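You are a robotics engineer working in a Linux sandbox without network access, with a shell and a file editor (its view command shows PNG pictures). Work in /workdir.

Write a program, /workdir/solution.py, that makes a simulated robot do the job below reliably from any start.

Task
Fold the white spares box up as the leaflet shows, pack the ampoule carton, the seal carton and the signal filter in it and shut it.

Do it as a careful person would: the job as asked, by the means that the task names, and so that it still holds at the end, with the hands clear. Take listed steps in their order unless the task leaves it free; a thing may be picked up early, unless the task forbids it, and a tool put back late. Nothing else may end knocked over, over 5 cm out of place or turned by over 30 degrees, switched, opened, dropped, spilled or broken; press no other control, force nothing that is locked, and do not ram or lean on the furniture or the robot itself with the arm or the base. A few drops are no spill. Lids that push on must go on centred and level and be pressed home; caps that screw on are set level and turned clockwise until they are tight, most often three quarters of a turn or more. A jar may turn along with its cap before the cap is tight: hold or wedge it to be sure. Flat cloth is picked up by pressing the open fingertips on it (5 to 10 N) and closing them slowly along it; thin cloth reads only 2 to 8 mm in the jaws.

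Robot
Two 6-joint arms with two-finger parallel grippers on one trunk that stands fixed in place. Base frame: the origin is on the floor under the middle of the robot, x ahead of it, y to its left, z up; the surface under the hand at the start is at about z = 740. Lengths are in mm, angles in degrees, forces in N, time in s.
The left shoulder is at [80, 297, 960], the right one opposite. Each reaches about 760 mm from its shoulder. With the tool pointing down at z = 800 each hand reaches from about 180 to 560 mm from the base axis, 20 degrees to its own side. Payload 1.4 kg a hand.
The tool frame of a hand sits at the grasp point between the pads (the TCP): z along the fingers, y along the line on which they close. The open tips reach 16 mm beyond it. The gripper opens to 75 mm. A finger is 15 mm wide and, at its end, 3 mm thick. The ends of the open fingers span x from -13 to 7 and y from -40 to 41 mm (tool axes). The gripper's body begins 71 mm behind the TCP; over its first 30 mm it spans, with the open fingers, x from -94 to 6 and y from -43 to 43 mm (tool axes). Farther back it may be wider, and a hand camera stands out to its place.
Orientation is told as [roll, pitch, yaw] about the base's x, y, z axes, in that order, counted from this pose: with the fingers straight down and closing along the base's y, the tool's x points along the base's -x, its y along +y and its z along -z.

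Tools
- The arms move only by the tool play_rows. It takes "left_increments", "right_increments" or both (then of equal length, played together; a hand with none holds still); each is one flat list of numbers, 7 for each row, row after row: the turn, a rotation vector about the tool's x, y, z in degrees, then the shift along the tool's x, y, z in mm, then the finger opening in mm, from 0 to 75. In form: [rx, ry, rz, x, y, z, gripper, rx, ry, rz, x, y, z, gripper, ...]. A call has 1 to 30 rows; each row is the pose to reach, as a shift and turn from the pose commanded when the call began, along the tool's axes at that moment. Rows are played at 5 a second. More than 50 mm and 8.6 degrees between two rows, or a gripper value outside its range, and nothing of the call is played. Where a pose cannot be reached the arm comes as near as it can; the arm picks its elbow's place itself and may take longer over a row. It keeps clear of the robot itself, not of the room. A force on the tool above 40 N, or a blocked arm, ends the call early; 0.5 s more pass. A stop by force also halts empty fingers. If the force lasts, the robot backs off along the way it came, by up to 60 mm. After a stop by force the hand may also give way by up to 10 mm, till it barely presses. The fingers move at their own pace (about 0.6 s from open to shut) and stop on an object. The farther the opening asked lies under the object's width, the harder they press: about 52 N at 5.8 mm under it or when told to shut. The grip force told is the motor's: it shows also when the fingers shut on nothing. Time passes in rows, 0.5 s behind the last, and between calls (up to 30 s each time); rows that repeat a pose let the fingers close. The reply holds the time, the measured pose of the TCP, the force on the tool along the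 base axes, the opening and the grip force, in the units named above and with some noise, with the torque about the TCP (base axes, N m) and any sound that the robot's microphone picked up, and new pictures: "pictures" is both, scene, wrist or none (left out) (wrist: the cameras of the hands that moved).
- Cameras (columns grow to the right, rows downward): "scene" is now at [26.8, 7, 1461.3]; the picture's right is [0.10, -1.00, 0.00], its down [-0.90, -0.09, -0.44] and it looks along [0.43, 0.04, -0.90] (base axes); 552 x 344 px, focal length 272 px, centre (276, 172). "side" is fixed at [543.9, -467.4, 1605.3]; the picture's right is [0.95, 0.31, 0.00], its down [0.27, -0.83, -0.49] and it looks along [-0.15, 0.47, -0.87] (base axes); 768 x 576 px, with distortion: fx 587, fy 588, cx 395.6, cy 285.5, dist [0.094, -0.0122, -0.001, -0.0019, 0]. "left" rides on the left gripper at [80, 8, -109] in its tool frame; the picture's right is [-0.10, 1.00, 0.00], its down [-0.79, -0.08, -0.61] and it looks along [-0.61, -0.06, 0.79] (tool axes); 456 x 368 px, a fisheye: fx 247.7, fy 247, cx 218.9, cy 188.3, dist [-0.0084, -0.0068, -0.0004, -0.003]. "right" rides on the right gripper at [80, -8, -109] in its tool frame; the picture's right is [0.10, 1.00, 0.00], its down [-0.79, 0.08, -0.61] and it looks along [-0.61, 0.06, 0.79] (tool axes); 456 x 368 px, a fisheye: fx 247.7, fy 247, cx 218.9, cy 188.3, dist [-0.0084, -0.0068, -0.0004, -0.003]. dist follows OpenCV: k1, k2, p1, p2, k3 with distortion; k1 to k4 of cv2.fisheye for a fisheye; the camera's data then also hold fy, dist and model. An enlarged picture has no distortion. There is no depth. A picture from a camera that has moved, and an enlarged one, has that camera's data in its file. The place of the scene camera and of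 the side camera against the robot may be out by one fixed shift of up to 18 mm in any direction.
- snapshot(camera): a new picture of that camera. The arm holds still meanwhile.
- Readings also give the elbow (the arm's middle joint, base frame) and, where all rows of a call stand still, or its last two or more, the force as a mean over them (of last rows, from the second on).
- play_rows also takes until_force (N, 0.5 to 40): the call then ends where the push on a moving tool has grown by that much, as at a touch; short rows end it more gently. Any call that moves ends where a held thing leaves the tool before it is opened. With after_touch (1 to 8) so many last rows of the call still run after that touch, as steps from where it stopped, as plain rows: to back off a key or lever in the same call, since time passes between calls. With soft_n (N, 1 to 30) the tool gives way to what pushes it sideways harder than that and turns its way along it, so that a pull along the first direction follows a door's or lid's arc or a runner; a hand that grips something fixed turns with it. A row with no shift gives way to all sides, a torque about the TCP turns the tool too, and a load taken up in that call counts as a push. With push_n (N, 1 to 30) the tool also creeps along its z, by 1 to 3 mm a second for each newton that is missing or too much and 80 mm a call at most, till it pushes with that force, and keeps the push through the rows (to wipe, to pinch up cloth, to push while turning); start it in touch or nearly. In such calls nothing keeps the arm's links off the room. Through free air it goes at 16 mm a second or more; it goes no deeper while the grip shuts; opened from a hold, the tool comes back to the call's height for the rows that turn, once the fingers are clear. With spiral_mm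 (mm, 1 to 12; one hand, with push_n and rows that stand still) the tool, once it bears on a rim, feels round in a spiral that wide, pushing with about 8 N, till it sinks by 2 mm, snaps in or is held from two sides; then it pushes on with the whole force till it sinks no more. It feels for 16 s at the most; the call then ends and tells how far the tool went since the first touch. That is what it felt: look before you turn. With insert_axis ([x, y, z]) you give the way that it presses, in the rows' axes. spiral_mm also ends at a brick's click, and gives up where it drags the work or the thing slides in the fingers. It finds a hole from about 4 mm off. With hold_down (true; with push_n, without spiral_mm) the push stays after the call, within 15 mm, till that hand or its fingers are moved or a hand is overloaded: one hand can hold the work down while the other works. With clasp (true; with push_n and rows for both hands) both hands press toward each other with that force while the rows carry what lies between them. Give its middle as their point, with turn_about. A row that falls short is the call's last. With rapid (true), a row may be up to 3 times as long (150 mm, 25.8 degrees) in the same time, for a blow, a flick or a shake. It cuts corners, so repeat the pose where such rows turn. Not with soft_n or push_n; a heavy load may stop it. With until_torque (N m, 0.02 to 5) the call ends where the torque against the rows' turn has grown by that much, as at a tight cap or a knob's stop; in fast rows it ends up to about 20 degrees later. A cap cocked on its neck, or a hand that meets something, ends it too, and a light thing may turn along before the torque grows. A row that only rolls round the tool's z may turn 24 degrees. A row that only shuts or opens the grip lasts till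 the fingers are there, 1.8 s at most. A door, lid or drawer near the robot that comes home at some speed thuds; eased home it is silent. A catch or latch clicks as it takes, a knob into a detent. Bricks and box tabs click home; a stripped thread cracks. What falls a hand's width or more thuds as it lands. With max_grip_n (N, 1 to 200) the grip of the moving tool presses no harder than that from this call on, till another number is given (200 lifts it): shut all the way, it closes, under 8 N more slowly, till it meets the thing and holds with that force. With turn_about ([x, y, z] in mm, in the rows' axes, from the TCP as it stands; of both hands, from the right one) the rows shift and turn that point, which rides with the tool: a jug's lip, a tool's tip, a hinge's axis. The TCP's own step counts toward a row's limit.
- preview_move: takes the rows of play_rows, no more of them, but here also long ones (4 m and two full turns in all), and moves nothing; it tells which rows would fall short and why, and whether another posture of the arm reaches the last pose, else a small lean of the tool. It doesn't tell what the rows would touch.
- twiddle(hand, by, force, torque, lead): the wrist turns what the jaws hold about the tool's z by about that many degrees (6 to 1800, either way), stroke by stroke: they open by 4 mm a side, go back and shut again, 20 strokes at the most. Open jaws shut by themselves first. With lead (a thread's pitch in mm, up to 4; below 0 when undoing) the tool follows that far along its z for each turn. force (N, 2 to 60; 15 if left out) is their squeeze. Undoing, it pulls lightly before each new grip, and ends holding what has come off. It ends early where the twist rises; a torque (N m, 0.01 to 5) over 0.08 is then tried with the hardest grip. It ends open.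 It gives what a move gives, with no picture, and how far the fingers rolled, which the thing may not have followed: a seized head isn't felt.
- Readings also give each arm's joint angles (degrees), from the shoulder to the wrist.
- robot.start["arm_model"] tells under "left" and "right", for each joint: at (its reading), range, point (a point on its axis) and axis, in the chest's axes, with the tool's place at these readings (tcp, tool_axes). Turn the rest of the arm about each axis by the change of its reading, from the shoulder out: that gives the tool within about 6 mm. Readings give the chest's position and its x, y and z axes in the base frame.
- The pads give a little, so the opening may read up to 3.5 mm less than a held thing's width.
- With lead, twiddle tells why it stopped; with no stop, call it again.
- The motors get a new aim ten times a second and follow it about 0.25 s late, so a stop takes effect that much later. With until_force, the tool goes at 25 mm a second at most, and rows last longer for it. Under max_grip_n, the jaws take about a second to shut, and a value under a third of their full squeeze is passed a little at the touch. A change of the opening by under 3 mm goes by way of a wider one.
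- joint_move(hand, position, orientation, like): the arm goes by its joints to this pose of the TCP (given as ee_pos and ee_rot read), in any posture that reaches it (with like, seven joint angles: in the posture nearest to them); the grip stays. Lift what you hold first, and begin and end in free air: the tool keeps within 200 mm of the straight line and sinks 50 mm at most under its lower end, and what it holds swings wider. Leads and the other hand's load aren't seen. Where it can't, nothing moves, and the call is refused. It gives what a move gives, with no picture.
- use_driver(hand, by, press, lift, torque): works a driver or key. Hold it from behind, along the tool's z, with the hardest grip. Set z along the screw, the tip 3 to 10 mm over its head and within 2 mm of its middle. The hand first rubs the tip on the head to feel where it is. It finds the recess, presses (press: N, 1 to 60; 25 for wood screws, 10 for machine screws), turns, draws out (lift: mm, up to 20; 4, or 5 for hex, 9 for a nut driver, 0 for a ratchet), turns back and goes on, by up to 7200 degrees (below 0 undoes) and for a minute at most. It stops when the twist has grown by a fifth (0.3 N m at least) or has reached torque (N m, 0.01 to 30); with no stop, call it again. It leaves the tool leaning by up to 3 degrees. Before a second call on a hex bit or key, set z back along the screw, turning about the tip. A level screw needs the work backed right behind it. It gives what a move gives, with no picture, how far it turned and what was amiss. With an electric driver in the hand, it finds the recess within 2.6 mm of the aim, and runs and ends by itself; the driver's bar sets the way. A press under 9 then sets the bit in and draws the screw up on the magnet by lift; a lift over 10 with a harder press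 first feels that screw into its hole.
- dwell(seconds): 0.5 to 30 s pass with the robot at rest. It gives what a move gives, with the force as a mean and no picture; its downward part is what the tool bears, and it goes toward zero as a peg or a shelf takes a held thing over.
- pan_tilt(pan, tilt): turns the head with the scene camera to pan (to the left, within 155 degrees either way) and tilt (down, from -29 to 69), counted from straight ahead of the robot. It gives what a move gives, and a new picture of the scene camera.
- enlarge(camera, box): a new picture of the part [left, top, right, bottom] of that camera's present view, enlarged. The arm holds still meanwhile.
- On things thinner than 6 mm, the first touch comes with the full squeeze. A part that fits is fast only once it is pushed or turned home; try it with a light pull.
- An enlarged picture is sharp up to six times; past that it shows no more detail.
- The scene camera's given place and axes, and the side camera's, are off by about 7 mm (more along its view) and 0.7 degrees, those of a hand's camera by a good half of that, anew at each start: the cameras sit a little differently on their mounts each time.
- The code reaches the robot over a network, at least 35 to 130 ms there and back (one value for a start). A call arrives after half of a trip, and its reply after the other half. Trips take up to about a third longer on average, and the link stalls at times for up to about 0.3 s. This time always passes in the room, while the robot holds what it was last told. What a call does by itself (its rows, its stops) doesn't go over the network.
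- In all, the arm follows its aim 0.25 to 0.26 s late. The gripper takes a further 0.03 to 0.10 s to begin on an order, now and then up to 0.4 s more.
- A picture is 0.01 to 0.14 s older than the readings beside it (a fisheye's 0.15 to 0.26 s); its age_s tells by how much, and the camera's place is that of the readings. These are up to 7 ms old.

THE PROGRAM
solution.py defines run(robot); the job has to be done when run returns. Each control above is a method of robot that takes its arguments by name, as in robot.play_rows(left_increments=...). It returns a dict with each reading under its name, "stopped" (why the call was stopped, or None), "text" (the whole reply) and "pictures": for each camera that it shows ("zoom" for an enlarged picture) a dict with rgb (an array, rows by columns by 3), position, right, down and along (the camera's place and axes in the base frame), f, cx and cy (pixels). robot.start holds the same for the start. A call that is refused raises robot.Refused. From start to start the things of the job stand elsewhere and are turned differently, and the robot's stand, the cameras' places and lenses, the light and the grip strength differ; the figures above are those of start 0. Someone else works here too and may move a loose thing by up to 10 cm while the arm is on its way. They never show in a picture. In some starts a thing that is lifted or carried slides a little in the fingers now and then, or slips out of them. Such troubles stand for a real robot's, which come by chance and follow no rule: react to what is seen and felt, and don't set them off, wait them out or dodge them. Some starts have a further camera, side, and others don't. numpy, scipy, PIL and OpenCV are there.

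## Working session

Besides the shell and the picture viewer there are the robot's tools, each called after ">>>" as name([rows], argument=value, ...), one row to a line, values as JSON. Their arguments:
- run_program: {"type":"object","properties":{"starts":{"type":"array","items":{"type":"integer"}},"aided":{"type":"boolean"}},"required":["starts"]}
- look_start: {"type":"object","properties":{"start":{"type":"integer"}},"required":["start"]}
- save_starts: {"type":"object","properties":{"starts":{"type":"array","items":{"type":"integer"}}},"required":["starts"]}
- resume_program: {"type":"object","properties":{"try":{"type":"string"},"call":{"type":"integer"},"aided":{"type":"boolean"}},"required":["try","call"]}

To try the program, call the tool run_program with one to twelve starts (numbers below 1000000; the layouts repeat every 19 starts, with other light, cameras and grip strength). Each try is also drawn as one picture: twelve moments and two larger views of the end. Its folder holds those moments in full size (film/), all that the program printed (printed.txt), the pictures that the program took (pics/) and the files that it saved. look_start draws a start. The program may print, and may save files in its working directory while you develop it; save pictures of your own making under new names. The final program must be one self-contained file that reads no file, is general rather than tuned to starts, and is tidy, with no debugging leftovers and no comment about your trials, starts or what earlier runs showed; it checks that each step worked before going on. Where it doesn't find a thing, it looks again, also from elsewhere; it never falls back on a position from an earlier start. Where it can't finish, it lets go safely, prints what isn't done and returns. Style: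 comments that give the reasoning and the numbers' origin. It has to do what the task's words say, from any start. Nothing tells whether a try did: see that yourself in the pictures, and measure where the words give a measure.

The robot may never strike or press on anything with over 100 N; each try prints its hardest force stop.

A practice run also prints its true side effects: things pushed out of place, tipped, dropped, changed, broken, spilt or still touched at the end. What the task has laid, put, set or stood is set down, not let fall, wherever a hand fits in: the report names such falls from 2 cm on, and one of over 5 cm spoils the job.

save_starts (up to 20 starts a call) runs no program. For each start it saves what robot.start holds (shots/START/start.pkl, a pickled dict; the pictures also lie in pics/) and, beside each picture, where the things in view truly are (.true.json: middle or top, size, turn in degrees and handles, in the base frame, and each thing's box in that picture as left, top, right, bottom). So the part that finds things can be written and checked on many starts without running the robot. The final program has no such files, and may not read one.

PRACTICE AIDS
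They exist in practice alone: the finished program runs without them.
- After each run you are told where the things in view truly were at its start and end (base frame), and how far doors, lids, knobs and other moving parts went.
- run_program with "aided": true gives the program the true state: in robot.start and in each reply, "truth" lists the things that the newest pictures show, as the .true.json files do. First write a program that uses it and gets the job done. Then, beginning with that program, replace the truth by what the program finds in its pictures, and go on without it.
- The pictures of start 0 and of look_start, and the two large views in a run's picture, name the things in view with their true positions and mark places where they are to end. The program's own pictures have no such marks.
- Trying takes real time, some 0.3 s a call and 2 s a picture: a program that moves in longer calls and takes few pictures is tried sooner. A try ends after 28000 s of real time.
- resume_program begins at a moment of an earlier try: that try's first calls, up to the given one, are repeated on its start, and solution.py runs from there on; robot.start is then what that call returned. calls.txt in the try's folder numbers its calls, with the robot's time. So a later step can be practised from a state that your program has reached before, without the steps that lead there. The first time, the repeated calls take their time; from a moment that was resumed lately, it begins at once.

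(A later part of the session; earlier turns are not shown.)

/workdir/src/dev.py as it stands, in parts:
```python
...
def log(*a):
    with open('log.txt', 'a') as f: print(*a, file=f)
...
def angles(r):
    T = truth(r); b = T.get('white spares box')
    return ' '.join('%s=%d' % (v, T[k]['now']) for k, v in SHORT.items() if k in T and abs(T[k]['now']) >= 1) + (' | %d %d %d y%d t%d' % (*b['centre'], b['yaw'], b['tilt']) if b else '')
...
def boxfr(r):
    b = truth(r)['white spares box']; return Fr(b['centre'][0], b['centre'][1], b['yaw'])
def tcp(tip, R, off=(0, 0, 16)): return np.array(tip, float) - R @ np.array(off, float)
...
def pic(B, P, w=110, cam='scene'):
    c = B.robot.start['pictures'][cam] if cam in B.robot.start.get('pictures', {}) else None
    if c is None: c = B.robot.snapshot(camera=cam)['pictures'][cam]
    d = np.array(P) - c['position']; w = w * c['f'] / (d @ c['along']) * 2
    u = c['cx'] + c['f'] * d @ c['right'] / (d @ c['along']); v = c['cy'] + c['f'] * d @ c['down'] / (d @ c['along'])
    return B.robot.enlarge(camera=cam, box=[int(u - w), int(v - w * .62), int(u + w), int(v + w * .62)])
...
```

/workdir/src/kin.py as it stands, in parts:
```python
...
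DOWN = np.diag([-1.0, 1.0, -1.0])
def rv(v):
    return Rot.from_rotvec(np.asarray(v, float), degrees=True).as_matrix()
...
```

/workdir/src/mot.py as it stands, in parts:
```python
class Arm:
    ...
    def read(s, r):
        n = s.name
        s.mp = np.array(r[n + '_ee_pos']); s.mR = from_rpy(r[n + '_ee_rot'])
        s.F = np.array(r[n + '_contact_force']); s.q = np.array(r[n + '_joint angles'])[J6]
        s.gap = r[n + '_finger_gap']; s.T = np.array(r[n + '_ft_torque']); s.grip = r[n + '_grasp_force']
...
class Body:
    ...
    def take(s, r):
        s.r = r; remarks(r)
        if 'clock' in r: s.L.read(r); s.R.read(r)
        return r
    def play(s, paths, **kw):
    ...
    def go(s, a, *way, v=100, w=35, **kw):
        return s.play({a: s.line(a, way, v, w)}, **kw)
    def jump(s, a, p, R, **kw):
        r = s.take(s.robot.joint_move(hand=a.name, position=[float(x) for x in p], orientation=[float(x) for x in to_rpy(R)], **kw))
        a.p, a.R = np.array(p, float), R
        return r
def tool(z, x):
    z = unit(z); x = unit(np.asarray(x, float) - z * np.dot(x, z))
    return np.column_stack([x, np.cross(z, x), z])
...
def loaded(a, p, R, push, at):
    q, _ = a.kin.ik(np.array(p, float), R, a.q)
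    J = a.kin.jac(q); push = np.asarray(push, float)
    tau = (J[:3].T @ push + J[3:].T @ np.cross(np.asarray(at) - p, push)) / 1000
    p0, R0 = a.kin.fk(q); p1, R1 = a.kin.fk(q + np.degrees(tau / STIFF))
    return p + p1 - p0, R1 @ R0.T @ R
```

```bash
cd /workdir && cat src/kin.py && cat exp.py && cat mk lg lg2 mont.py && ls runs shots
```

```text
import numpy as np
from scipy.spatial.transform import Rotation as Rot

DOWN = np.diag([-1.0, 1.0, -1.0])
def rv(v):
    return Rot.from_rotvec(np.asarray(v, float), degrees=True).as_matrix()
def to_rv(R):
    return Rot.from_matrix(R).as_rotvec(degrees=True)
def from_rpy(a):
    return Rot.from_euler('xyz', a, degrees=True).as_matrix() @ DOWN
def to_rpy(R):
    return Rot.from_matrix(R @ DOWN).as_euler('xyz', degrees=True)
def unit(v):
    v = np.asarray(v, float); return v / np.linalg.norm(v)
J6 = [0, 1, 3, 4, 5, 6]
class Kin:
    def __init__(s, m, chest):
        s.q0 = np.array(m['at'])[J6]; s.lim = np.array(m['range'])[J6]
        s.pt = np.array(m['point'])[J6] + chest
        s.ax = np.array([unit(m['axis'][j]) for j in J6])
        s.p0 = np.array(m['tcp']) + chest
        u, _, vt = np.linalg.svd(np.array(m['tool_axes']).T); s.R0 = u @ vt
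        s.K = [np.cross(np.eye(3), a) for a in s.ax]
    def chain(s, q):
        R = np.eye(3); t = np.zeros(3); pts = []; axs = []
        for K, a, p, d in zip(s.K, s.ax, s.pt, np.radians(q - s.q0)):
            pts.append(R @ p + t); axs.append(R @ a)
            Q = np.eye(3) + np.sin(d) * K + (1 - np.cos(d)) * K @ K
            t = t + R @ (p - Q @ p); R = R @ Q
        return R @ s.p0 + t, R @ s.R0, np.array(pts), np.array(axs)
    def fk(s, q):
        return s.chain(np.asarray(q, float))[:2]
    def jac(s, q):
        p, R, pts, axs = s.chain(np.asarray(q, float))
        return np.vstack([np.cross(axs, p - pts).T, axs.T])
    def ik(s, p, R, q=None, n=40):
        q = np.array(s.q0 if q is None else q, float)
        for _ in range(n):
            p1, R1, pts, axs = s.chain(q)
            e = np.r_[p - p1, 200 * np.radians(to_rv(R @ R1.T))]
            if np.linalg.norm(e) < 0.05: break
            J = np.vstack([np.cross(axs, p1 - pts).T, 200 * axs.T])
            d = np.degrees(np.linalg.solve(J.T @ J + 25 * np.eye(6), J.T @ e))
            q = np.clip(q + d * min(1, 25 / np.abs(d).max()), s.lim[:, 0], s.lim[:, 1])
        return q, np.linalg.norm(e)
UP=np.array([0,0,1.])
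def pinch(B,a,name,hu,hv,e,length,xs,N=18,steps=((18,7),(15,15),(12,24),(9,33)),shot=False):
    F=boxfr(B.r); H=F(hu,hv,0); e=F.R@np.array([*e,0.]); ax=np.cross(UP,e); x=ax*np.sign(ax@F.R@np.array([*xs,0.]))
    R0=tool(-UP,x); sg=np.sign(R0[:,1]@e)
    def pose(d,h,lean,g,N=0,share=0):
        Rt=rv(ax*lean)@R0; P=H+e*d+UP*h
        return (*loaded(a,tcp(P,Rt,(0,sg*g/2,16)),Rt,-N*UP,P-e*share*g),g)
    def tip(): t=a.mp+a.mR@[0,sg*a.gap/2,16]-H; return np.array([t@e,t[2]])
    def s(tag): log(name,tag,'lean %.1f'%np.degrees(np.arcsin(-a.mR[:,2]@e)),tip(),'N %.0f Fe %.0f T %.2f'%(a.F[2],a.F@e,a.T@ax),'g',a.gap,a.grip,angles(B.r))
    d0=75-length-6; lean=-2
    B.go(a,(a.p+UP*(850-a.p[2]),None,75),(pose(d0,90,0,75)),v=200,w=42)
    B.go(a,pose(d0,12,lean,75),pose(d0,1,lean,75),v=80)
    for i in range(6):
        B.go(a,pose(d0,2,lean,75,N=N+4,share=.4),v=60)
        sh=(a.T@ax/(a.F[2]*.0375)+1)/2
        if .25<sh<.6: break
        lean+=(sh-.42)*3
    s('down%d'%i)
    g=min(length+steps[0][0],67); d=tip()[0]-(75-g)/2
    B.go(a,pose(d,2,lean,g,N=N+4,share=.4)); s('shut')
    for k,(dd,lean) in enumerate(steps):
        B.go(a,pose(tip()[0],2,lean,g-3*k,N=N),w=25); s('roll')
        if a.grip<1.5 or B.r['stopped']: break
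    if shot: B.take(pic(B,H,45,'side'))
    d=tip()[0]
    B.go(a,pose(d,3,lean,a.gap+15 if a.gap<60 else 75),pose(d,25,lean,75),pose(d,80,0,75)); s('open')
def run(robot):
    B=Body(robot); L,R=B.L,B.R
    B.jump(L,[330,400,900],DOWN); B.jump(R,[330,-200,850],DOWN)
    B.take(robot.snapshot(camera='scene'))
    pinch(B,R,'Ls',-101.5,0,(1,0),48,(0,-1))
    pinch(B,R,'Rs',101.5,0,(-1,0),48,(0,-1),N=14)
    B.go(R,([330,-350,900],DOWN,75))
    pinch(B,L,'Lw',-97,220,(1,0),40,(0,1),N=14)
    pinch(B,L,'fl',0,282.7,(0,-1),40,(-1,0),N=18)
    pinch(B,R,'iw',0,-133,(0,1),50,(-1,0),N=18)
    B.take(pic(B,[420,0,740],170,'side'))
#!/bin/bash
cd /workdir; cat src/kin.py src/mot.py src/dev.py ${@:-exp.py} > solution.py
#!/bin/bash
cd /workdir; d=$(ls -d runs/* | sort -t/ -k2 -n | tail -1); cat $(find $d -name log.txt)
#!/bin/bash
/workdir/lg | sed -E 's/ lag \[[^]]*\]//; s/ rot \[[^]]*\]//; s/ +/ /g' | cut -c1-200
import sys,glob,cv2,numpy as np
# usage: mont.py pattern cols [scale] [from] [to]  (of the newest run)
d=sorted(glob.glob('runs/*'),key=lambda s:(int(s.split('/')[1].split('_')[0]),s))[-1]
pat=sys.argv[1]
fs=sorted(glob.glob(pat if pat.startswith('runs') else d+'/'+pat)); cols=int(sys.argv[2]); sc=float(sys.argv[3]) if len(sys.argv)>3 else 1
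if len(sys.argv)>4: fs=eval('fs['+sys.argv[4]+']') if ':' in sys.argv[4] else [fs[int(i)] for i in sys.argv[4].split(',')]
ims=[]
for f in fs:
    im=cv2.imread(f); h=int(344*sc); im=cv2.resize(im,(int(im.shape[1]*h/im.shape[0]),h),interpolation=cv2.INTER_AREA if sc<1 else cv2.INTER_CUBIC)
    cv2.putText(im,f.split('/')[-1][:-4],(3,14),0,0.5,(0,0,255),1); ims.append(im)
w=max(i.shape[1] for i in ims); ims=[np.pad(i,((0,0),(0,w-i.shape[1]),(0,0))) for i in ims]
while len(ims)%cols: ims.append(ims[0]*0)
cv2.imwrite('pics/a.png',np.vstack([np.hstack(ims[i:i+cols]) for i in range(0,len(ims),cols)]))
runs:
002_start0
003_start0
004_start0
005_start16
006_start16
007_start16
008_start16
009_start11
010_start11
011_start11
012_start11
013_start11
014_start11
015_start11
016_start11
017_start11

shots:
0
1
10
11
12
13
14
15
16
17
18
2
3
4
5
6
7
8
9
```

View /workdir/start0/pics/000_scene.png

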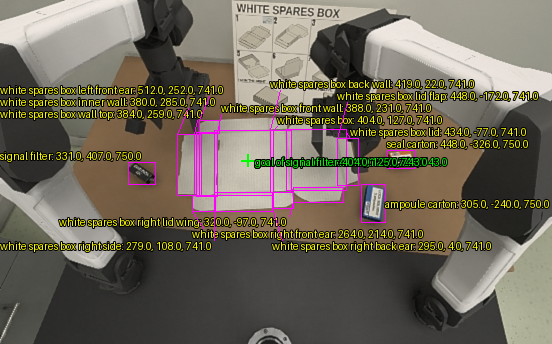

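```bash
cd /workdir && ls pics runs/017_start11 runs/017_start11/* | head -80; cat runs/017_start11/log.txt | cut -c1-200; cat shots/11/pics/*scene*.true.json | head -c 6000
```

```text
runs/017_start11/calls.txt
runs/017_start11/film.png
runs/017_start11/log.txt
runs/017_start11/printed.txt
runs/017_start11/rec.pkl
runs/017_start11/solution.py

pics:
a.png
sheet.png

runs/017_start11:
calls.txt
film
film.png
log.txt
pics
printed.txt
rec.pkl
solution.py

runs/017_start11/film:
00_0s.png
01_2s.png
02_14s.png
03_20s.png
04_26s.png
05_34s.png
06_45s.png
07_52s.png
08_57s.png
09_64s.png
10_74s.png
11_77s.png

runs/017_start11/pics:
000_left.json
000_left.png
000_right.json
000_right.png
000_scene.json
000_scene.png
000_side.json
000_side.png
003_scene.json
003_scene.png
066_zoom.json
066_zoom.png
    > taken
Ls down0 lean -1.5 [19.1  1.7] N 22 Fe 1 T 0.02 g 74.9 0.0  | 419 -66 741 y4 t0
Ls shut lean -1.6 [15.4  1.9] N 21 Fe -1 T -0.26 g 68.4 13.7  | 417 -66 741 y4 t0
Ls roll lean 6.4 [16.2  2.3] N 18 Fe -3 T -0.88 g 67.8 10.5 Ls=11 | 417 -66 741 y4 t0
Ls roll lean 14.8 [14.2  2.5] N 16 Fe -2 T -0.54 g 62.4 0.0  | 419 -66 741 y4 t0
Ls open lean 0.6 [12.9 77.6] N -1 Fe 4 T 0.05 g 74.9 0.1  | 418 -66 741 y4 t0
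    > right hand out of reach, approached as far as the arm can: row 8 (row 8: joint 4 at its end (1 is at the shoulder); short by 36.0 mm and 0.0 degrees)
    > right hand out of reach, approached as far as the arm can: row 1 (row 1: joint 4 at its end (1 is at the shoulder); short by 3.0 mm and 0.0 degrees)
    > right hand out of reach, approached as far as the arm can: row 6 (row 6: joint 4 at its end (1 is at the shoulder); short by 11.0 mm and 1.0 degrees)
    > right hand out of reach, approached as far as the arm can: row 2 (row 2: the arm can't take that pose from this posture; short by 11.0 mm and 1.0 degrees)
    > right hand out of reach, approached as far as the arm can: row 2 (row 2: the arm can't take that pose from this posture; short by 11.0 mm and 1.0 degrees)
    > right hand out of reach, approached as far as the arm can: row 2 (row 2: the arm can't take that pose from this posture; short by 10.0 mm and 1.0 degrees)
    > right hand out of reach, approached as far as the arm can: row 3 (row 3: the arm can't take that pose from this posture; short by 12.0 mm and 1.0 degrees)
    > right hand out of reach, approached as far as the arm can: row 4 (row 4: the arm can't take that pose from this posture; short by 12.0 mm and 1.0 degrees)
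Rs down5 lean -3.7 [56.7  5.2] N 20 Fe 5 T 0.60 g 74.4 0.0  | 419 -66 741 y5 t0
    > stopped in row 4 (right hand): the arm was blocked (hand on something outside); the commanded pose is now the measured one
Rs shut lean 0.5 [58.8  7. ] N 1 Fe 5 T 0.01 g 66.5 0.1  | 418 -67 741 y4 t0
Rs roll lean 7.1 [53.   1.7] N 18 Fe -1 T -0.48 g 66.0 0.1  | 418 -67 741 y4 t0
Rs open lean 1.0 [50. 68.] N 1 Fe 6 T 0.12 g 75.0 0.0  | 418 -66 741 y5 t0
Lw down5 lean 0.4 [28.3 -0.5] N 17 Fe 2 T 0.21 g 75.0 0.0  | 418 -66 742 y5 t0
Lw shut lean 0.3 [20.2 -0.5] N 16 Fe -1 T -0.54 g 60.1 13.9  | 418 -66 742 y5 t0
Lw roll lean 6.6 [20.5  0.6] N 14 Fe -3 T -0.65 g 59.8 11.9 Lw=10 | 418 -66 742 y5 t0
Lw roll lean 15.4 [17.4  1.5] N 17 Fe -3 T -0.50 g 54.6 0.1  | 419 -67 742 y4 t0
Lw open lean 0.7 [17.5 75.9] N -1 Fe 4 T 0.11 g 75.1 0.1  | 419 -65 742 y4 t0
fl down1 lean -2.8 [26.4  1.9] N 24 Fe 1 T -0.11 g 75.1 0.2  | 419 -65 742 y4 t0
fl shut lean -3.2 [17.9  1.6] N 21 Fe -0 T -0.29 g 60.2 12.8  | 419 -63 742 y4 t0
fl roll lean 6.1 [18.   1.6] N 20 Fe -2 T -0.88 g 59.6 9.2 fl=14 | 419 -63 742 y4 t0
fl roll lean 14.3 [15.8  2.2] N 18 Fe -3 T -0.70 g 55.3 5.6 fl=26 | 419 -63 742 y4 t0
fl roll lean 23.0 [15.1  2.2] N 20 Fe -3 T -0.63 g 52.8 2.1 fl=38 | 419 -63 742 y4 t0
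fl roll lean 32.6 [13.4  2.5] N 19 Fe -2 T -0.39 g 48.0 0.0 fl=13 | 419 -66 742 y4 t0
fl open lean 0.9 [11.2 76. ] N 0 Fe 0 T 0.05 g 74.6 0.2 fl=13 | 418 -65 742 y4 t0
iw down1 lean -2.0 [25.4 -1.2] N 30 Fe -0 T 0.19 g 74.9 0.0 fl=13 | 418 -65 742 y4 t0
iw shut lean -2.1 [24.8 -1.3] N 28 Fe -3 T -0.33 g 69.7 17.5 fl=13 | 418 -64 742 y4 t0
iw roll lean 6.4 [25.4 -0.6] N 25 Fe -4 T -0.94 g 69.3 14.5 wt=6 iw=6 fl=13 | 418 -64 742 y4 t0
iw roll lean 14.8 [24.7  0.1] N 23 Fe -4 T -0.76 g 65.7 8.3 wt=12 iw=12 fl=13 | 418 -63 742 y4 t0
iw roll lean 24.4 [22.8  0.4] N 22 Fe -1 T -0.48 g 59.9 0.1 fl=13 | 419 -61 742 y5 t0
iw open lean -1.5 [27.8 59.9] N -0 Fe 1 T 0.10 g 75.0 0.1 fl=13 | 418 -60 742 y4 t0
{"time_s": 0.0, "things": [{"name": "white spares box", "centre": [419.0, -66.0, 741.0], "size": [203.0, 163.0, 3.0], "yaw": 4.0, "tilt": 0, "foot_top_z": [740.0, 743.0], "box": [245, 137, 300, 198]}, {"name": "ampoule carton", "centre": [333.0, -492.0, 750.0], "size": [92.0, 48.0, 20.0], "yaw": -94.0, "tilt": 0, "foot_top_z": [740.0, 760.0], "box": [377, 155, 410, 172]}, {"name": "white spares box inside", "top": [419.0, -64.0, 743.0], "size": [176.0, 126.0], "yaw": 4.0}, {"name": "seal carton", "centre": [483.0, -355.0, 750.0], "size": [62.0, 42.0, 20.0], "yaw": 173.0, "tilt": 0, "foot_top_z": [740.0, 760.0], "box": [335, 127, 350, 144]}, {"name": "signal filter", "centre": [631.0, 226.0, 750.0], "size": [94.0, 30.0, 20.0], "yaw": -100.0, "tilt": 0, "foot_top_z": [740.0, 760.0]}, {"name": "white spares box left back ear", "centre": [286.0, 29.0, 741.0], "handles": [[294.0, 51.0, 741.0]], "moves": "turns", "axis": [1.0, 0.08, 0.0], "pivot": [287.0, 3.0, 741.0], "now": 0.0, "shut_open": [90.0, 0.0], "box": [239, 198, 257, 213]}, {"name": "white spares box left side", "centre": [294.0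, -75.0, 741.0], "moves": "turns", "axis": [-0.08, 1.0, 0.0], "pivot": [318.0, -74.0, 741.0], "now": 0.0, "shut_open": [90.0, 0.0], "box": [254, 185, 304, 211]}, {"name": "white spares box left lid wing", "centre": [288.0, 134.0, 741.0], "handles": [[273.0, 144.0, 741.0]], "moves": "turns", "axis": [-0.08, 1.0, 0.0], "pivot": [306.0, 133.0, 741.0], "now": 0.0, "shut_open": [90.0, 0.0], "box": [193, 202, 233, 223]}, {"name": "white spares box left front ear", "centre": [302.0, -183.0, 741.0], "handles": [[313.0, -204.0, 741.0]], "moves": "turns", "axis": [-1.0, -0.08, 0.0], "pivot": [299.0, -153.0, 741.0], "now": -0.0, "shut_open": [90.0, 0.0], "box": [300, 181, 320, 197]}, {"name": "white spares box back wall", "centre": [411.0, 40.0, 741.0], "moves": "turns", "axis": [1.0, 0.08, 0.0], "pivot": [413.0, 16.0, 741.0], "now": -0.0, "shut_open": [90.0, 0.0], "box": [232, 169, 253, 200]}, {"name": "white spares box inner wall", "centre": [431.0, -225.0, 741.0], "handles": [[432.0, -241.0, 741.0]], "moves": "turns", "axis": [-1.0, -0.08, 0.0], "pivot": [429.0, -202.0, 741.0], "now": -0.0, "shut_open": [90.0, 0.0], "box": [297, 132, 327, 180]}, {"name": "white spares box wall top", "centre": [429.0, -199.0, 741.0], "moves": "turns", "axis": [-1.0, -0.08, 0.0], "pivot": [429.0, -195.0, 741.0], "now": -0.0, "shut_open": [90.0, 0.0], "box": [295, 134, 315, 180]}, {"name": "white spares box lid", "centre": [403.0, 140.0, 741.0], "moves": "turns", "axis": [1.0, 0.08, 0.0], "pivot": [409.0, 63.0, 741.0], "now": 0.0, "shut_open": [90.0, 0.0], "box": [184, 156, 234, 213]}, {"name": "white spares box front wall", "centre": [427.0, -171.0, 741.0], "moves": "turns", "axis": [-1.0, -0.08, 0.0], "pivot": [425.0, -147.0, 741.0], "now": -0.0, "shut_open": [90.0, 0.0], "box": [283, 134, 314, 185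]}, {"name": "white spares box lid flap", "centre": [396.0, 236.0, 741.0], "handles": [[395.0, 248.0, 741.0]], "moves": "turns", "axis": [1.0, 0.08, 0.0], "pivot": [397.0, 216.0, 741.0], "now": 0.0, "shut_open": [90.0, 0.0], "box": [173, 163, 190, 212]}, {"name": "white spares box right back ear", "centre": [536.0, 49.0, 741.0], "handles": [[530.0, 69.0, 741.0]], "moves": "turns", "axis": [1.0, 0.08, 0.0], "pivot": [539.0, 22.0, 741.0], "now": 0.0, "shut_open": [90.0, 0.0]}]}
```

View /workdir/pics/sheet.png

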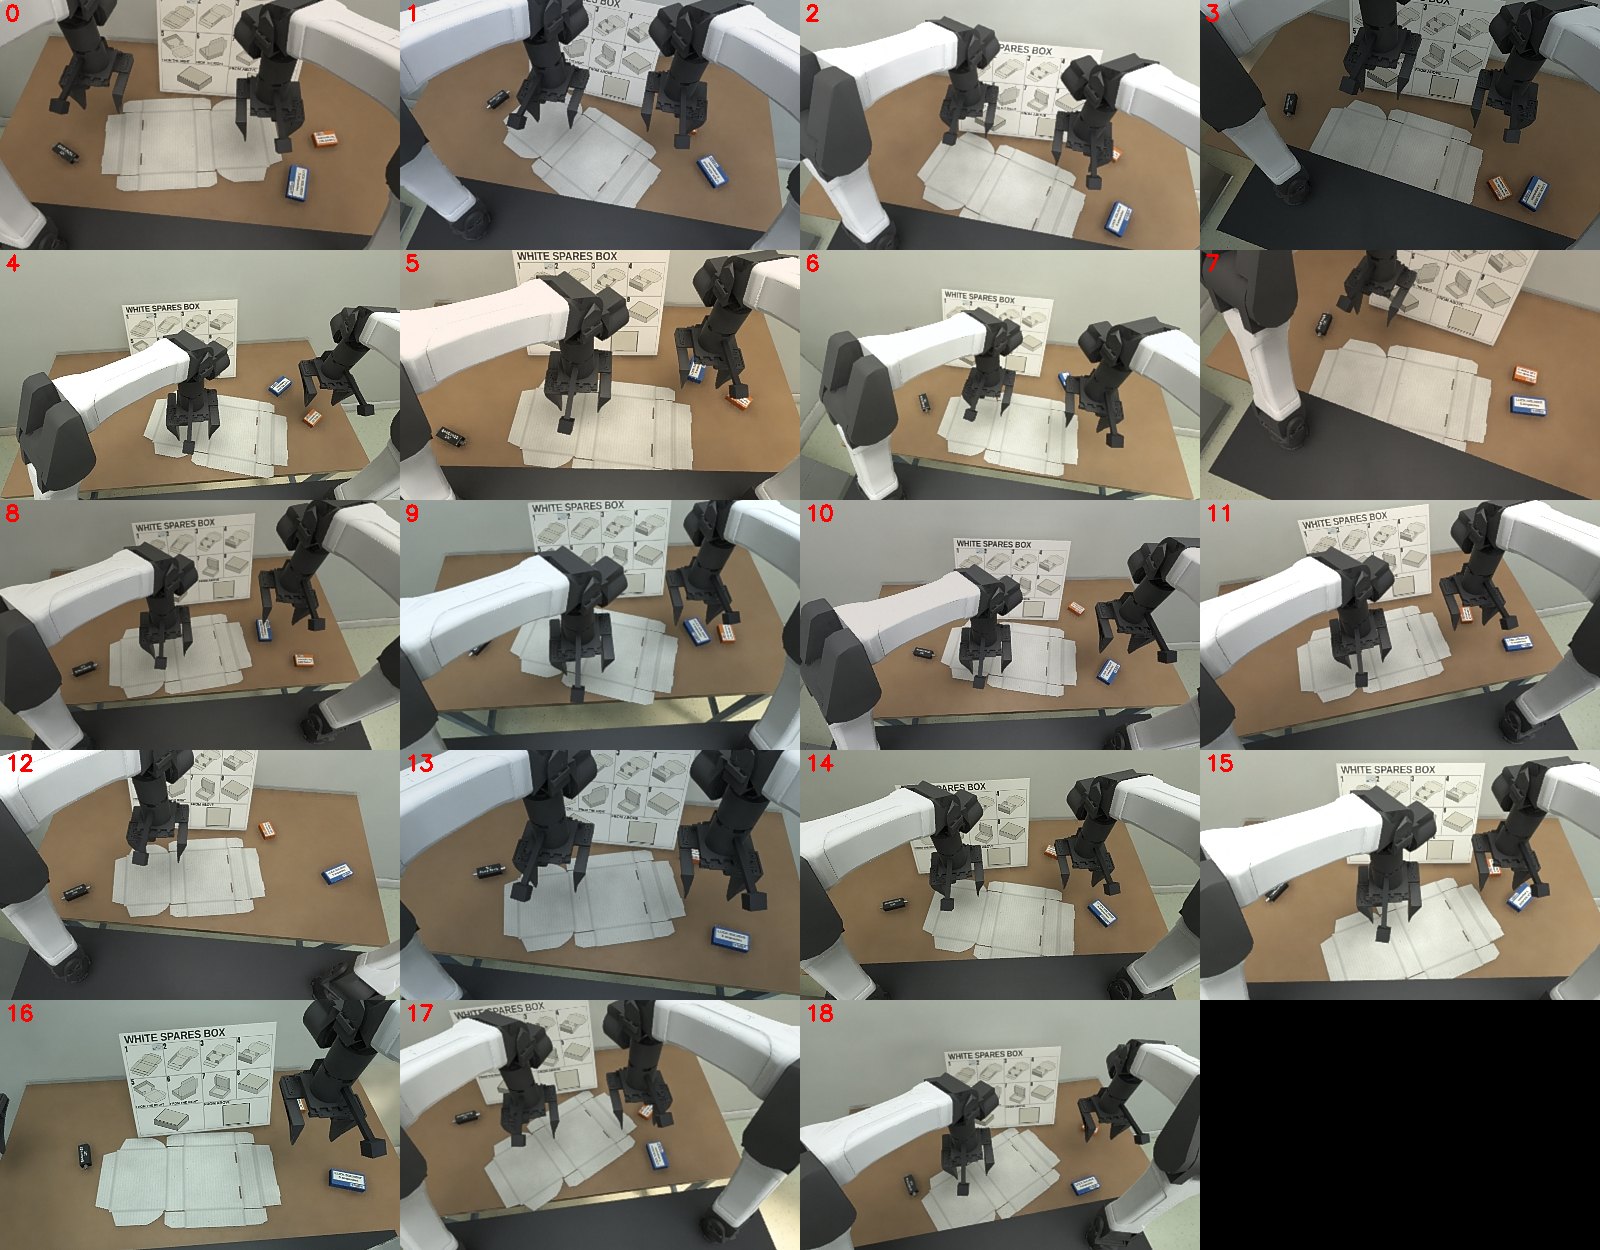

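View /workdir/runs/017_start11/film.png

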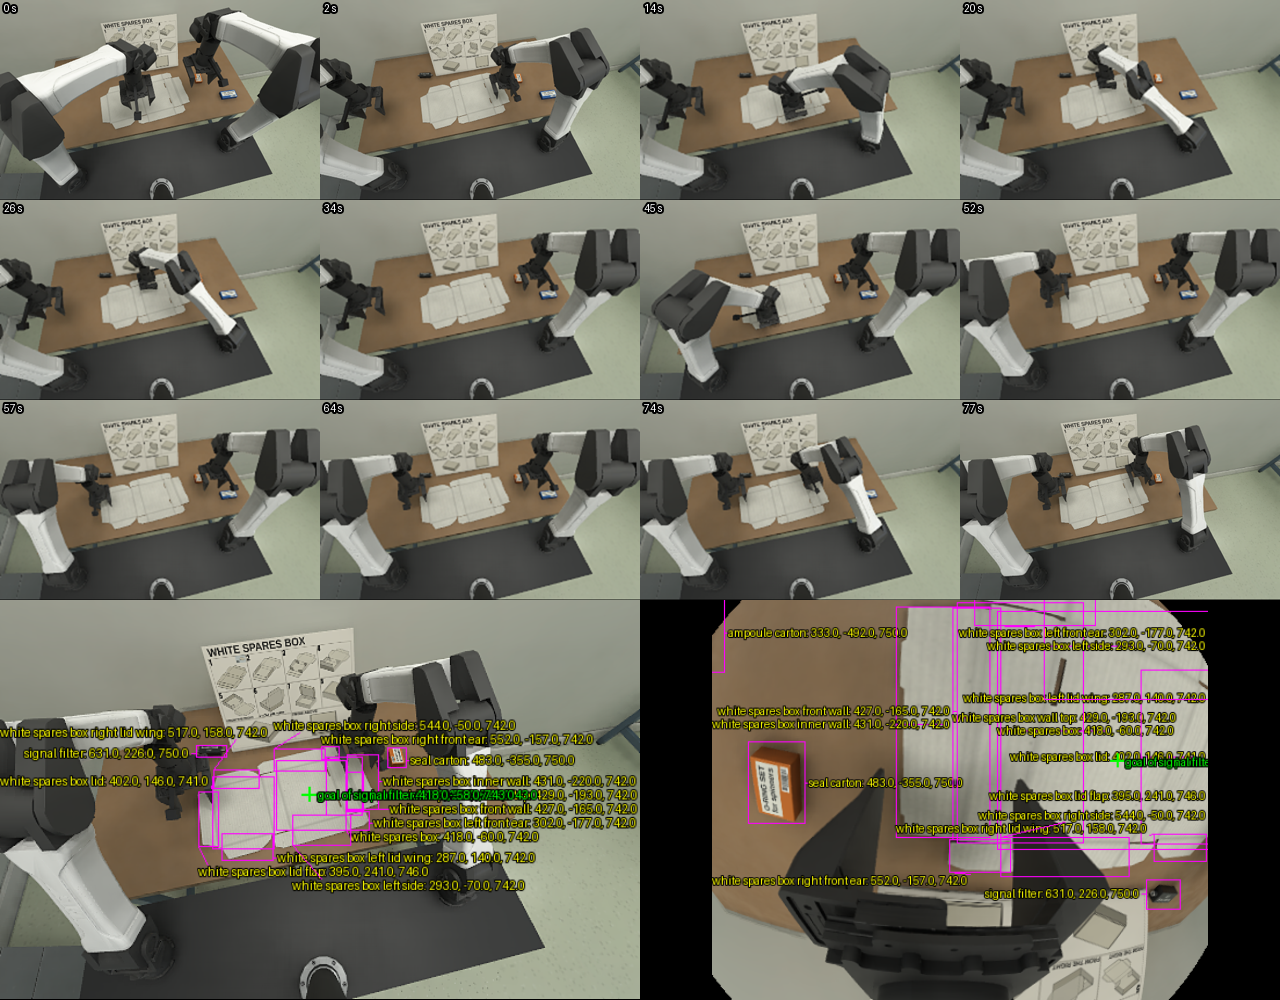

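```bash
cd /workdir && python3 - <<'E'
import json,glob
for i in range(19):
    T={}
    for f in glob.glob(f'shots/{i}/pics/*.true.json'):
        for t in json.load(open(f))['things']: T[t['name']]=t
    print(i,*[ (n[:4],[int(x) for x in T[n]['centre'][:2]],int(T[n]['yaw'])) for n in T if 'size' in T[n] and 'centre' in T[n]])
E
python3 -c "import mujoco" 2>&1; nproc; cat runs/015_start11/log.txt | cut -c1-220 | tail -12
```

```text
0 ('whit', [404, 127], -171) ('ampo', [305, -240], 169) ('seal', [448, -326], 103) ('sign', [331, 407], -118)
1 ('whit', [321, 76], -28) ('ampo', [341, -279], 35) ('seal', [494, -210], 174) ('sign', [476, 439], -31)
2 ('whit', [283, 9], -16) ('ampo', [266, -285], -22) ('seal', [488, -267], 60) ('sign', [237, 529], -36)
3 ('whit', [276, 56], 0) ('ampo', [282, -290], 163) ('seal', [265, -193], -138) ('sign', [325, 508], 18)
4 ('whit', [382, -148], -15) ('ampo', [566, -363], 128) ('seal', [407, -439], 127) ('sign', [346, 401], -88)
5 ('whit', [307, -70], -6) ('ampo', [509, -298], -23) ('seal', [403, -406], 47) ('sign', [267, 415], -114)
6 ('whit', [373, -38], -3) ('ampo', [610, -187], -157) ('seal', [504, -355], 163) ('sign', [425, 374], 31)
7 ('whit', [303, 63], 8) ('ampo', [378, -218], -76) ('seal', [467, -191], -87) ('sign', [418, 437], 7) ('leaf', [636, 127], -91)
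8 ('whit', [378, -17], 5) ('ampo', [439, -276], -4) ('seal', [300, -391], 84) ('sign', [335, 390], 109)
9 ('whit', [421, -63], -18) ('ampo', [474, -328], -164) ('seal', [460, -421], 178) ('sign', [467, 362], 145)
10 ('whit', [428, -128], -12) ('ampo', [343, -416], -41) ('seal', [646, -366], -137) ('sign', [450, 271], -106)
11 ('whit', [419, -66], 4) ('ampo', [333, -492], -94) ('seal', [483, -355], 173) ('sign', [631, 226], -100)
12 ('whit', [413, 0], 9) ('ampo', [452, -441], -61) ('seal', [614, -204], -159) ('sign', [301, 429], -58)
13 ('whit', [441, 20], 15) ('ampo', [335, -294], -99) ('seal', [606, -199], -99) ('sign', [473, 407], 112)
14 ('whit', [310, -78], -12) ('ampo', [328, -365], -149) ('seal', [600, -236], 61) ('sign', [390, 363], -77)
15 ('whit', [334, -111], 21) ('ampo', [431, -394], 133) ('seal', [548, -324], -176) ('sign', [471, 377], 148)
16 ('whit', [379, -60], -2) ('ampo', [331, -437], -107) ('seal', [614, -366], -179) ('sign', [469, 313], 12)
17 ('whit', [435, 1], 29) ('ampo', [316, -247], 4) ('seal', [496, -255], 134) ('sign', [554, 396], -78)
18 ('whit', [370, -124], 26) ('ampo', [248, -383], -81) ('seal', [488, -501], 48) ('sign', [365, 234], 18)
2
    > stops so far: 1, the hardest at 40 N
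shut 8.6  tip [-106.7   -5.5   25.3] lag [ -6.2   0.9 -45.2] F [0.1 0.8 0.6] T [ 0.   0.3 -0.5] rot [ 2.2 -4.9  0.7] g 19.9 0.1 Ls=9 Lfe=1 | 414 -67 741 y4 t0
    > stops so far: 1, the hardest at 40 N
shut 8.3  tip [-106.6   -5.9   25.1] lag [ -4.8   1.9 -44.5] F [-0.6  0.6 -0.3] T [ 0.1  0.3 -0.3] rot [ 2.5 -5.   0.5] g 7.7 0.2 Ls=9 Lfe=1 | 414 -67 741 y4 t0
    > stops so far: 1, the hardest at 40 N
over 19.1  tip [-92.4  -0.2  33.1] lag [ -6.    1.6 -42.9] F [-6.1 -3.7  0.4] T [-0.1 -1.1 -0.3] rot [ 2.6 -4.6  0.5] g 0.0 0.0 Ls=9 Lfe=1 | 414 -67 741 y4 t0
    > stops so far: 1, the hardest at 40 N
over 32.2  tip [-84.7   1.7  26.9] lag [ -5.7   2.1 -42. ] F [-5.6 -3.4  1.5] T [ 0.1 -0.7 -0.1] rot [ 2.8 -4.6  0.5] g 0.0 0.0 Ls=9 Lfe=1 | 414 -67 741 y4 t0
    > stops so far: 1, the hardest at 40 N
open 5.6  tip [-78.4  -0.1 109.8] lag [-13.2  -0.8 -41.2] F [ 3.7  2.8 -0.1] T [0.  0.1 0.5] rot [ 2.7 -5.6  0.6] g 30.1 0.0 Ls=9 Lfe=1 | 414 -67 741 y4 t0
    > stops so far: 1, the hardest at 40 N
dwell 5.6  tip [-78.3   0.1 109.5] lag [-13.2  -1.  -40.9] F [ 0.5 -0.  -0.2] T [-0.2  0.3 -0.2] rot [ 2.7 -5.6  0.6] g 30.1 0.0 Ls=9 Lfe=1 | 414 -67 741 y4 t0
```

```bash
cd /workdir && cat > exp.py <<'E'
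UP=np.array([0,0,1.])
def pinch(B,a,name,hu,hv,e,length,xs,mode,N=18,d1=10,end=35,w=40):
    F=boxfr(B.r); H=F(hu,hv,0); e=F.R@np.array([*e,0.]); ax=np.cross(UP,e); x=ax*np.sign(ax@F.R@np.array([*xs,0.]))
    R0=tool(-UP,x); sg=np.sign(R0[:,1]@e)
    def pose(d,h,lean,g,N=0,share=0):
        Rt=rv(ax*lean)@R0; P=H+e*d+UP*h
        return (*loaded(a,tcp(P,Rt,(0,sg*g/2,16)),Rt,-N*UP,P-e*share*g),g)
    def tip(): t=a.mp+a.mR@[0,sg*a.gap/2,16]-H; return np.array([t@e,t[2]])
    def s(tag): log(name,tag,B.r['clock'],'lean %.1f'%np.degrees(np.arcsin(-a.mR[:,2]@e)),tip(),'N %.0f Fe %.0f T %.2f'%(a.F[2],a.F@e,a.T@ax),'g',a.gap,a.grip,angles(B.r))
    g0=min(75,length+d1+16); d0=d1+4; lean=-2
    B.go(a,(a.p+UP*(850-a.p[2]),None,g0),(pose(d0,90,0,g0)),v=200,w=42,max_grip_n=200)
    B.go(a,pose(d0,12,lean,g0),pose(d0,1,lean,g0),v=80)
    for i in range(6):
        B.go(a,pose(d0,2,lean,g0,N=N+4,share=.4),v=60)
        sh=(a.T@ax/(a.F[2]*g0/2000)+1)/2
        if .25<sh<.6: break
        lean+=(sh-.42)*3
    s('down%d'%i)
    g=length+d1+2; d=tip()[0]-(g0-g)/2
    B.go(a,pose(d,2,lean,g,N=N+4,share=.4)); s('shut')
    d=tip()[0]
    if mode=='creep':
        B.go(a,pose(d,2,7,g,N=N),w=25); s('roll')
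        for k in range(7):
            B.go(a,(None,None,None)); s('still')
    elif mode=='fast':
        n=int(np.ceil((end-lean)/(w/5)))
        B.play({a:[pose(d,2,l,g,N=N) for l in np.linspace(lean,end,n+1)[1:]]}); s('roll')
        for k in range(2):
            B.go(a,(None,None,None)); s('still')
    elif mode=='force':
        n=int(np.ceil((end-lean)/(w/5)))
        B.play({a:[(*pose(d,2,l,g-3*l/end,N=N)[:2],g-12) for l in np.linspace(lean,end,n+1)[1:]]},max_grip_n=15); s('roll')
        for k in range(2):
            B.go(a,(None,None,None)); s('still')
    d=tip()[0]; lean=np.degrees(np.arcsin(-a.mR[:,2]@e))
    B.go(a,pose(d,3,lean,a.gap+15 if a.gap<60 else 75),pose(d,25,lean,75),pose(d,80,0,75)); s('open')
def run(robot):
    B=Body(robot); L,R=B.L,B.R
    B.jump(L,[330,400,900],DOWN); B.jump(R,[330,-300,900],DOWN)
    B.take(robot.snapshot(camera='scene'))
    pinch(B,R,'Ls',-101.5,0,(1,0),48,(0,-1),'creep')
    pinch(B,R,'Ls',-101.5,30,(1,0),48,(0,-1),'fast')
    pinch(B,R,'iw',0,-133,(0,1),50,(-1,0),'fast',end=30)
    B.go(R,([330,-350,900],DOWN,75))
    pinch(B,L,'Lw',-97,220,(1,0),40,(0,1),'force')
    pinch(B,L,'Rw',97,220,(-1,0),40,(0,1),'fast')
    pinch(B,L,'fl',0,282.7,(0,-1),40,(-1,0),'fast')
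    B.take(pic(B,[380,0,740],170,'side'))
E
./mk
```

```text
(no output)
```

>>> run_program(starts=[16], aided=true)

```text
start 16: the program ran to its end; ended at 99 s after 76 calls; force stops 0; side effects: none; picture: runs/018_start16/film.png
truly, at the start (base frame, mm): white spares box middle [379.0, -60.0, 741.0], turned -2.0 degrees; ampoule carton middle [331.0, -437.0, 750.0], turned -107.0 degrees; white spares box inside top [379.0, -58.0, 743.0], turned -2.0 degrees; seal carton middle [614.0, -366.0, 750.0], turned -179.0 degrees; signal filter middle [469.0, 313.0, 750.0], turned 12.0 degrees; white spares box inner wall middle [374.0, -219.0, 741.0], turned to -0.0 degrees (shut 90.0, open 0.0); white spares box wall top middle [374.0, -193.0, 741.0], turned to -0.0 degrees (shut 90.0, open 0.0); white spares box lid flap middle [389.0, 243.0, 741.0], turned to 0.0 degrees (shut 90.0, open 0.0); white spares box left front ear middle [250.0, -163.0, 741.0], turned to -0.0 degrees (shut 90.0, open 0.0); white spares box front wall middle [375.0, -165.0, 741.0], turned to -0.0 degrees (shut 90.0, open 0.0); white spares box left side middle [253.0, -55.0, 741.0], turned to 0.0 degrees (shut 90.0, open 0.0); white spares box right front ear middle [501.0, -171.0, 741.0], turned to -0.0 degrees (shut 90.0, open 0.0); white spares box lid middle [386.0, 147.0, 741.0], turned to 0.0 degrees (shut 90.0, open 0.0); white spares box left lid wing middle [271.0, 154.0, 741.0], turned to 0.0 degrees (shut 90.0, open 0.0); white spares box right side middle [505.0, -64.0, 741.0], turned to 0.0 degrees (shut 90.0, open 0.0); white spares box right lid wing middle [502.0, 146.0, 741.0], turned to 0.0 degrees (shut 90.0, open 0.0)
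truly, at the end (base frame, mm): white spares box middle [367.0, -58.0, 742.0], turned -2.0 degrees; ampoule carton middle [331.0, -437.0, 750.0], turned -107.0 degrees; white spares box inside top [367.0, -56.0, 743.0], turned -2.0 degrees; seal carton middle [614.0, -366.0, 750.0], turned -179.0 degrees; signal filter middle [469.0, 313.0, 750.0], turned 12.0 degrees; white spares box lid flap middle [376.0, 245.0, 742.0], turned to 0.5 degrees (shut 90.0, open 0.0); white spares box lid middle [373.0, 149.0, 741.0], turned to 0.0 degrees (shut 90.0, open 0.0); white spares box right lid wing middle [489.0, 148.0, 742.0], turned to 0.6 degrees (shut 90.0, open 0.0); white spares box left lid wing middle [258.0, 155.0, 742.0], turned to 0.5 degrees (shut 90.0, open 0.0); white spares box inner wall middle [362.0, -218.0, 742.0], turned to 0.5 degrees (shut 90.0, open 0.0); white spares box back wall middle [370.0, 48.0, 742.0], turned to -0.1 degrees (shut 90.0, open 0.0); white spares box wall top middle [363.0, -191.0, 742.0], turned to 1.1 degrees (shut 90.0, open 0.0); white spares box front wall middle [364.0, -163.0, 742.0], turned to 0.0 degrees (shut 90.0, open 0.0); white spares box right back ear middle [496.0, 44.0, 742.0], turned to 0.1 degrees (shut 90.0, open 0.0); white spares box left back ear middle [245.0, 51.0, 742.0], turned to 0.3 degrees (shut 90.0, open 0.0); white spares box left front ear middle [238.0, -161.0, 742.0], turned to 0.1 degrees (shut 90.0, open 0.0)
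truly, parts that move: white spares box inner wall turns from 90 (shut) to 0 (open) degrees: -0 at the start, -0.7 to 0.5 on the way, 0.5 at the end; white spares box wall top turns from 90 (shut) to 0 (open) degrees: -0 at the start, -0 to 1.2 on the way, 1.1 at the end; white spares box lid flap turns from 90 (shut) to 0 (open) degrees: 0 at the start, 0 to 0.5 on the way, 0.5 at the end; white spares box left front ear turns from 90 (shut) to 0 (open) degrees: -0 at the start, -0 to 0.1 on the way, 0.1 at the end; white spares box front wall turns from 90 (shut) to 0 (open) degrees: -0 at the start, -0.1 to 0.3 on the way, 0 at the end; white spares box left side turns from 90 (shut) to 0 (open) degrees: 0 at the start, 0 to 0.2 on the way, 0.2 at the end; white spares box right front ear turns from 90 (shut) to 0 (open) degrees: -0 at the start, -0 to 0.1 on the way, 0.1 at the end; white spares box lid turns from 90 (shut) to 0 (open) degrees: 0 at the start, -0.1 to 0.1 on the way, 0 at the end
```

```bash
cd /workdir && ./lg2
```

```text
 > taken
Ls down5 12.7 lean 2.4 [12.5 -0.1] N 22 Fe -2 T -0.32 g 74.8 0.0 | 379 -60 741 y-2 t0
Ls shut 13.5 lean 1.9 [7.7 0.8] N 20 Fe -0 T -0.17 g 60.5 4.5 | 375 -59 741 y-2 t0
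Ls roll 14.5 lean 6.2 [8. 1.9] N 17 Fe -2 T -0.70 g 59.6 0.0 | 375 -59 741 y-2 t0
Ls still 15.3 lean 6.2 [8.1 2. ] N 16 Fe -2 T -0.64 g 59.6 0.0 | 375 -59 741 y-2 t0
Ls still 16.1 lean 6.2 [8.1 2. ] N 16 Fe -3 T -0.65 g 59.6 0.1 | 375 -59 741 y-2 t0
Ls still 16.9 lean 6.2 [8.1 1.9] N 18 Fe -1 T -0.68 g 59.6 0.1 | 375 -59 741 y-2 t0
Ls still 17.7 lean 6.2 [8.1 1.9] N 17 Fe -2 T -0.67 g 59.6 0.1 | 375 -59 741 y-2 t0
Ls still 18.5 lean 6.2 [8.1 1.9] N 17 Fe -2 T -0.71 g 59.6 0.1 | 375 -59 741 y-2 t0
Ls still 19.3 lean 6.2 [8.1 1.9] N 18 Fe -3 T -0.68 g 59.6 0.1 | 375 -59 741 y-2 t0
Ls still 20.1 lean 6.2 [8.1 2. ] N 17 Fe -2 T -0.71 g 59.6 0.0 | 375 -59 741 y-2 t0
Ls open 22.1 lean 0.2 [ 8.4 77.5] N -2 Fe -1 T -0.06 g 74.8 0.1 | 375 -59 741 y-2 t0
Ls down3 28.6 lean 2.1 [12.8 0.2] N 22 Fe -1 T -0.17 g 74.4 0.1 | 375 -59 741 y-2 t0
Ls shut 30.0 lean 1.7 [7.9 0.6] N 21 Fe -0 T -0.14 g 61.0 2.8 | 370 -59 741 y-2 t0
Ls roll 31.6 lean 34.4 [ 8.1 11.7] N 21 Fe -3 T -0.60 g 59.4 0.0 | 370 -59 741 y-2 t0
Ls still 32.4 lean 34.4 [ 8.2 11.7] N 21 Fe -2 T -0.57 g 59.4 0.0 | 370 -59 741 y-2 t0
Ls still 33.2 lean 34.4 [ 8.2 11.7] N 22 Fe -2 T -0.58 g 59.4 0.1 | 370 -59 741 y-2 t0
Ls open 35.8 lean 0.4 [ 8.6 78.2] N -0 Fe -1 T 0.06 g 74.6 0.0 | 369 -61 741 y-2 t0
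iw down1 42.7 lean -0.9 [11.6 1.7] N 21 Fe -0 T -0.06 g 74.1 0.1 | 369 -61 741 y-2 t0
iw shut 44.0 lean -1.1 [6. 1.7] N 21 Fe -1 T -0.17 g 63.9 9.7 | 369 -63 742 y-2 t0
iw roll 45.4 lean 29.9 [4.3 6.5] N 20 Fe -3 T -0.60 g 61.6 0.1 wt=1 | 369 -63 742 y-2 t0
iw still 46.2 lean 30.0 [4.3 6.5] N 19 Fe -1 T -0.48 g 61.6 0.0 wt=1 | 369 -63 742 y-2 t0
iw still 47.0 lean 30.0 [4.4 6.5] N 20 Fe -1 T -0.53 g 61.6 0.0 wt=1 | 369 -63 742 y-2 t0
iw open 49.6 lean 0.4 [ 4.4 78.4] N -1 Fe 0 T 0.09 g 74.9 0.0 wt=1 | 368 -64 742 y-2 t0
Lw down3 60.4 lean -4.3 [10.9 3.3] N 23 Fe 2 T 0.10 g 66.2 0.1 wt=1 | 368 -64 742 y-2 t0
Lw shut 61.2 lean -4.7 [4.8 3.2] N 22 Fe 1 T -0.09 g 54.3 12.0 wt=1 | 366 -63 742 y-2 t0
Lw roll 63.1 lean 33.4 [7.5 0.6] N 17 Fe 0 T -0.45 g 42.7 0.2 wt=1 | 365 -63 742 y-1 t0
Lw still 63.9 lean 33.6 [6.8 0.5] N 15 Fe 0 T -0.16 g 39.8 0.1 wt=1 | 365 -63 742 y-1 t0
Lw still 64.6 lean 33.6 [6.8 0.5] N 15 Fe 0 T -0.17 g 39.8 0.1 wt=1 | 365 -63 742 y-1 t0
Lw open 67.2 lean 0.6 [ 6.4 78.9] N 0 Fe 1 T 0.07 g 75.0 0.0 wt=1 | 365 -63 742 y-1 t0
Rw down5 77.0 lean -0.3 [14.3 -0.7] N 20 Fe 1 T 0.01 g 65.6 0.0 wt=1 | 365 -63 742 y-1 t0
Rw shut 78.3 lean -0.6 [ 9.9 -0.8] N 20 Fe -1 T -0.24 g 53.3 9.5 wt=1 | 368 -62 742 y-2 t0
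Rw roll 79.9 lean 34.0 [13. 3.7] N 23 Fe 2 T -0.64 g 51.3 0.1 wt=1 | 368 -62 742 y-2 t0
Rw still 80.7 lean 33.9 [13.4 3.4] N 22 Fe 2 T -0.55 g 51.3 0.1 wt=1 | 368 -62 742 y-2 t0
Rw still 81.5 lean 33.9 [13.3 3.5] N 22 Fe 2 T -0.56 g 51.0 0.0 wt=1 | 368 -62 742 y-2 t0
Rw open 84.7 lean 0.3 [12.5 81.3] N -0 Fe 7 T 0.10 g 74.7 0.1 wt=1 | 368 -62 742 y-2 t0
fl down1 91.7 lean -0.1 [13.4 -2. ] N 19 Fe -0 T -0.05 g 65.5 0.0 wt=1 | 368 -62 742 y-2 t0
fl shut 93.0 lean -0.7 [ 7.2 -1.9] N 17 Fe 1 T -0.01 g 52.0 1.8 wt=1 | 368 -58 742 y-2 t0
fl roll 94.6 lean 32.9 [13.8 -0.7] N 16 Fe -1 T -0.32 g 50.9 0.0 wt=1 | 368 -58 742 y-2 t0
fl still 95.4 lean 32.9 [13.7 -0.7] N 17 Fe 0 T -0.34 g 50.9 0.1 wt=1 | 368 -58 742 y-2 t0
fl still 96.2 lean 32.9 [13.7 -0.7] N 16 Fe -0 T -0.30 g 50.9 0.0 wt=1 | 368 -58 742 y-2 t0
fl open 98.7 lean 0.2 [13.8 77.7] N -0 Fe -0 T 0.05 g 74.7 0.1 wt=1 | 367 -58 742 y-2 t0
```

```bash
cd /workdir && cat >> src/dev.py <<'E'
def hpic(B, a, P, w=30):
    sg = 1 if a.name == 'left' else -1
    d = np.array(P, float) - [80, 8 * sg, -109]
    x, y, z = d @ [-0.1 * sg, 1, 0], d @ [-0.79, -0.08 * sg, -0.61], d @ [-0.61, -0.06 * sg, 0.79]
    r = np.hypot(x, y); t = np.arctan2(r, z); u, v = 218.9 + 247 * t * x / r, 188.3 + 247 * t * y / r; w = w * 247 / np.linalg.norm(d)
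    return B.robot.enlarge(camera=a.name, box=[int(u - w), int(v - w * .8), int(u + w), int(v + w * .8)])
E
python3 - <<'E'
s=open('/workdir/exp.py').read()
i=s.index("    if mode=='creep'"); j=s.index("    d=tip()[0]; lean=")
s=s[:i]+'''    hpic(B,a,(0,0,16),50); hpic(B,a,(0,-sg*g/2,16),22)
    for l in (3,6,9,12,16,20):
        B.go(a,pose(d,2,l,g,N=N),w=25); s('roll'); hpic(B,a,(0,-sg*g/2,16),22)
'''+s[j:]
s=s.replace("g=length+d1+2;","g=length+d1-1;")
s=s[:s.index("    pinch(B,R,'Ls'")]+"    pinch(B,R,'Ls',-101.5,0,(1,0),48,(0,-1),'creep',d1=14)\n"
open('/workdir/exp.py','w').write(s)
E
./mk
```

```text
(no output)
```

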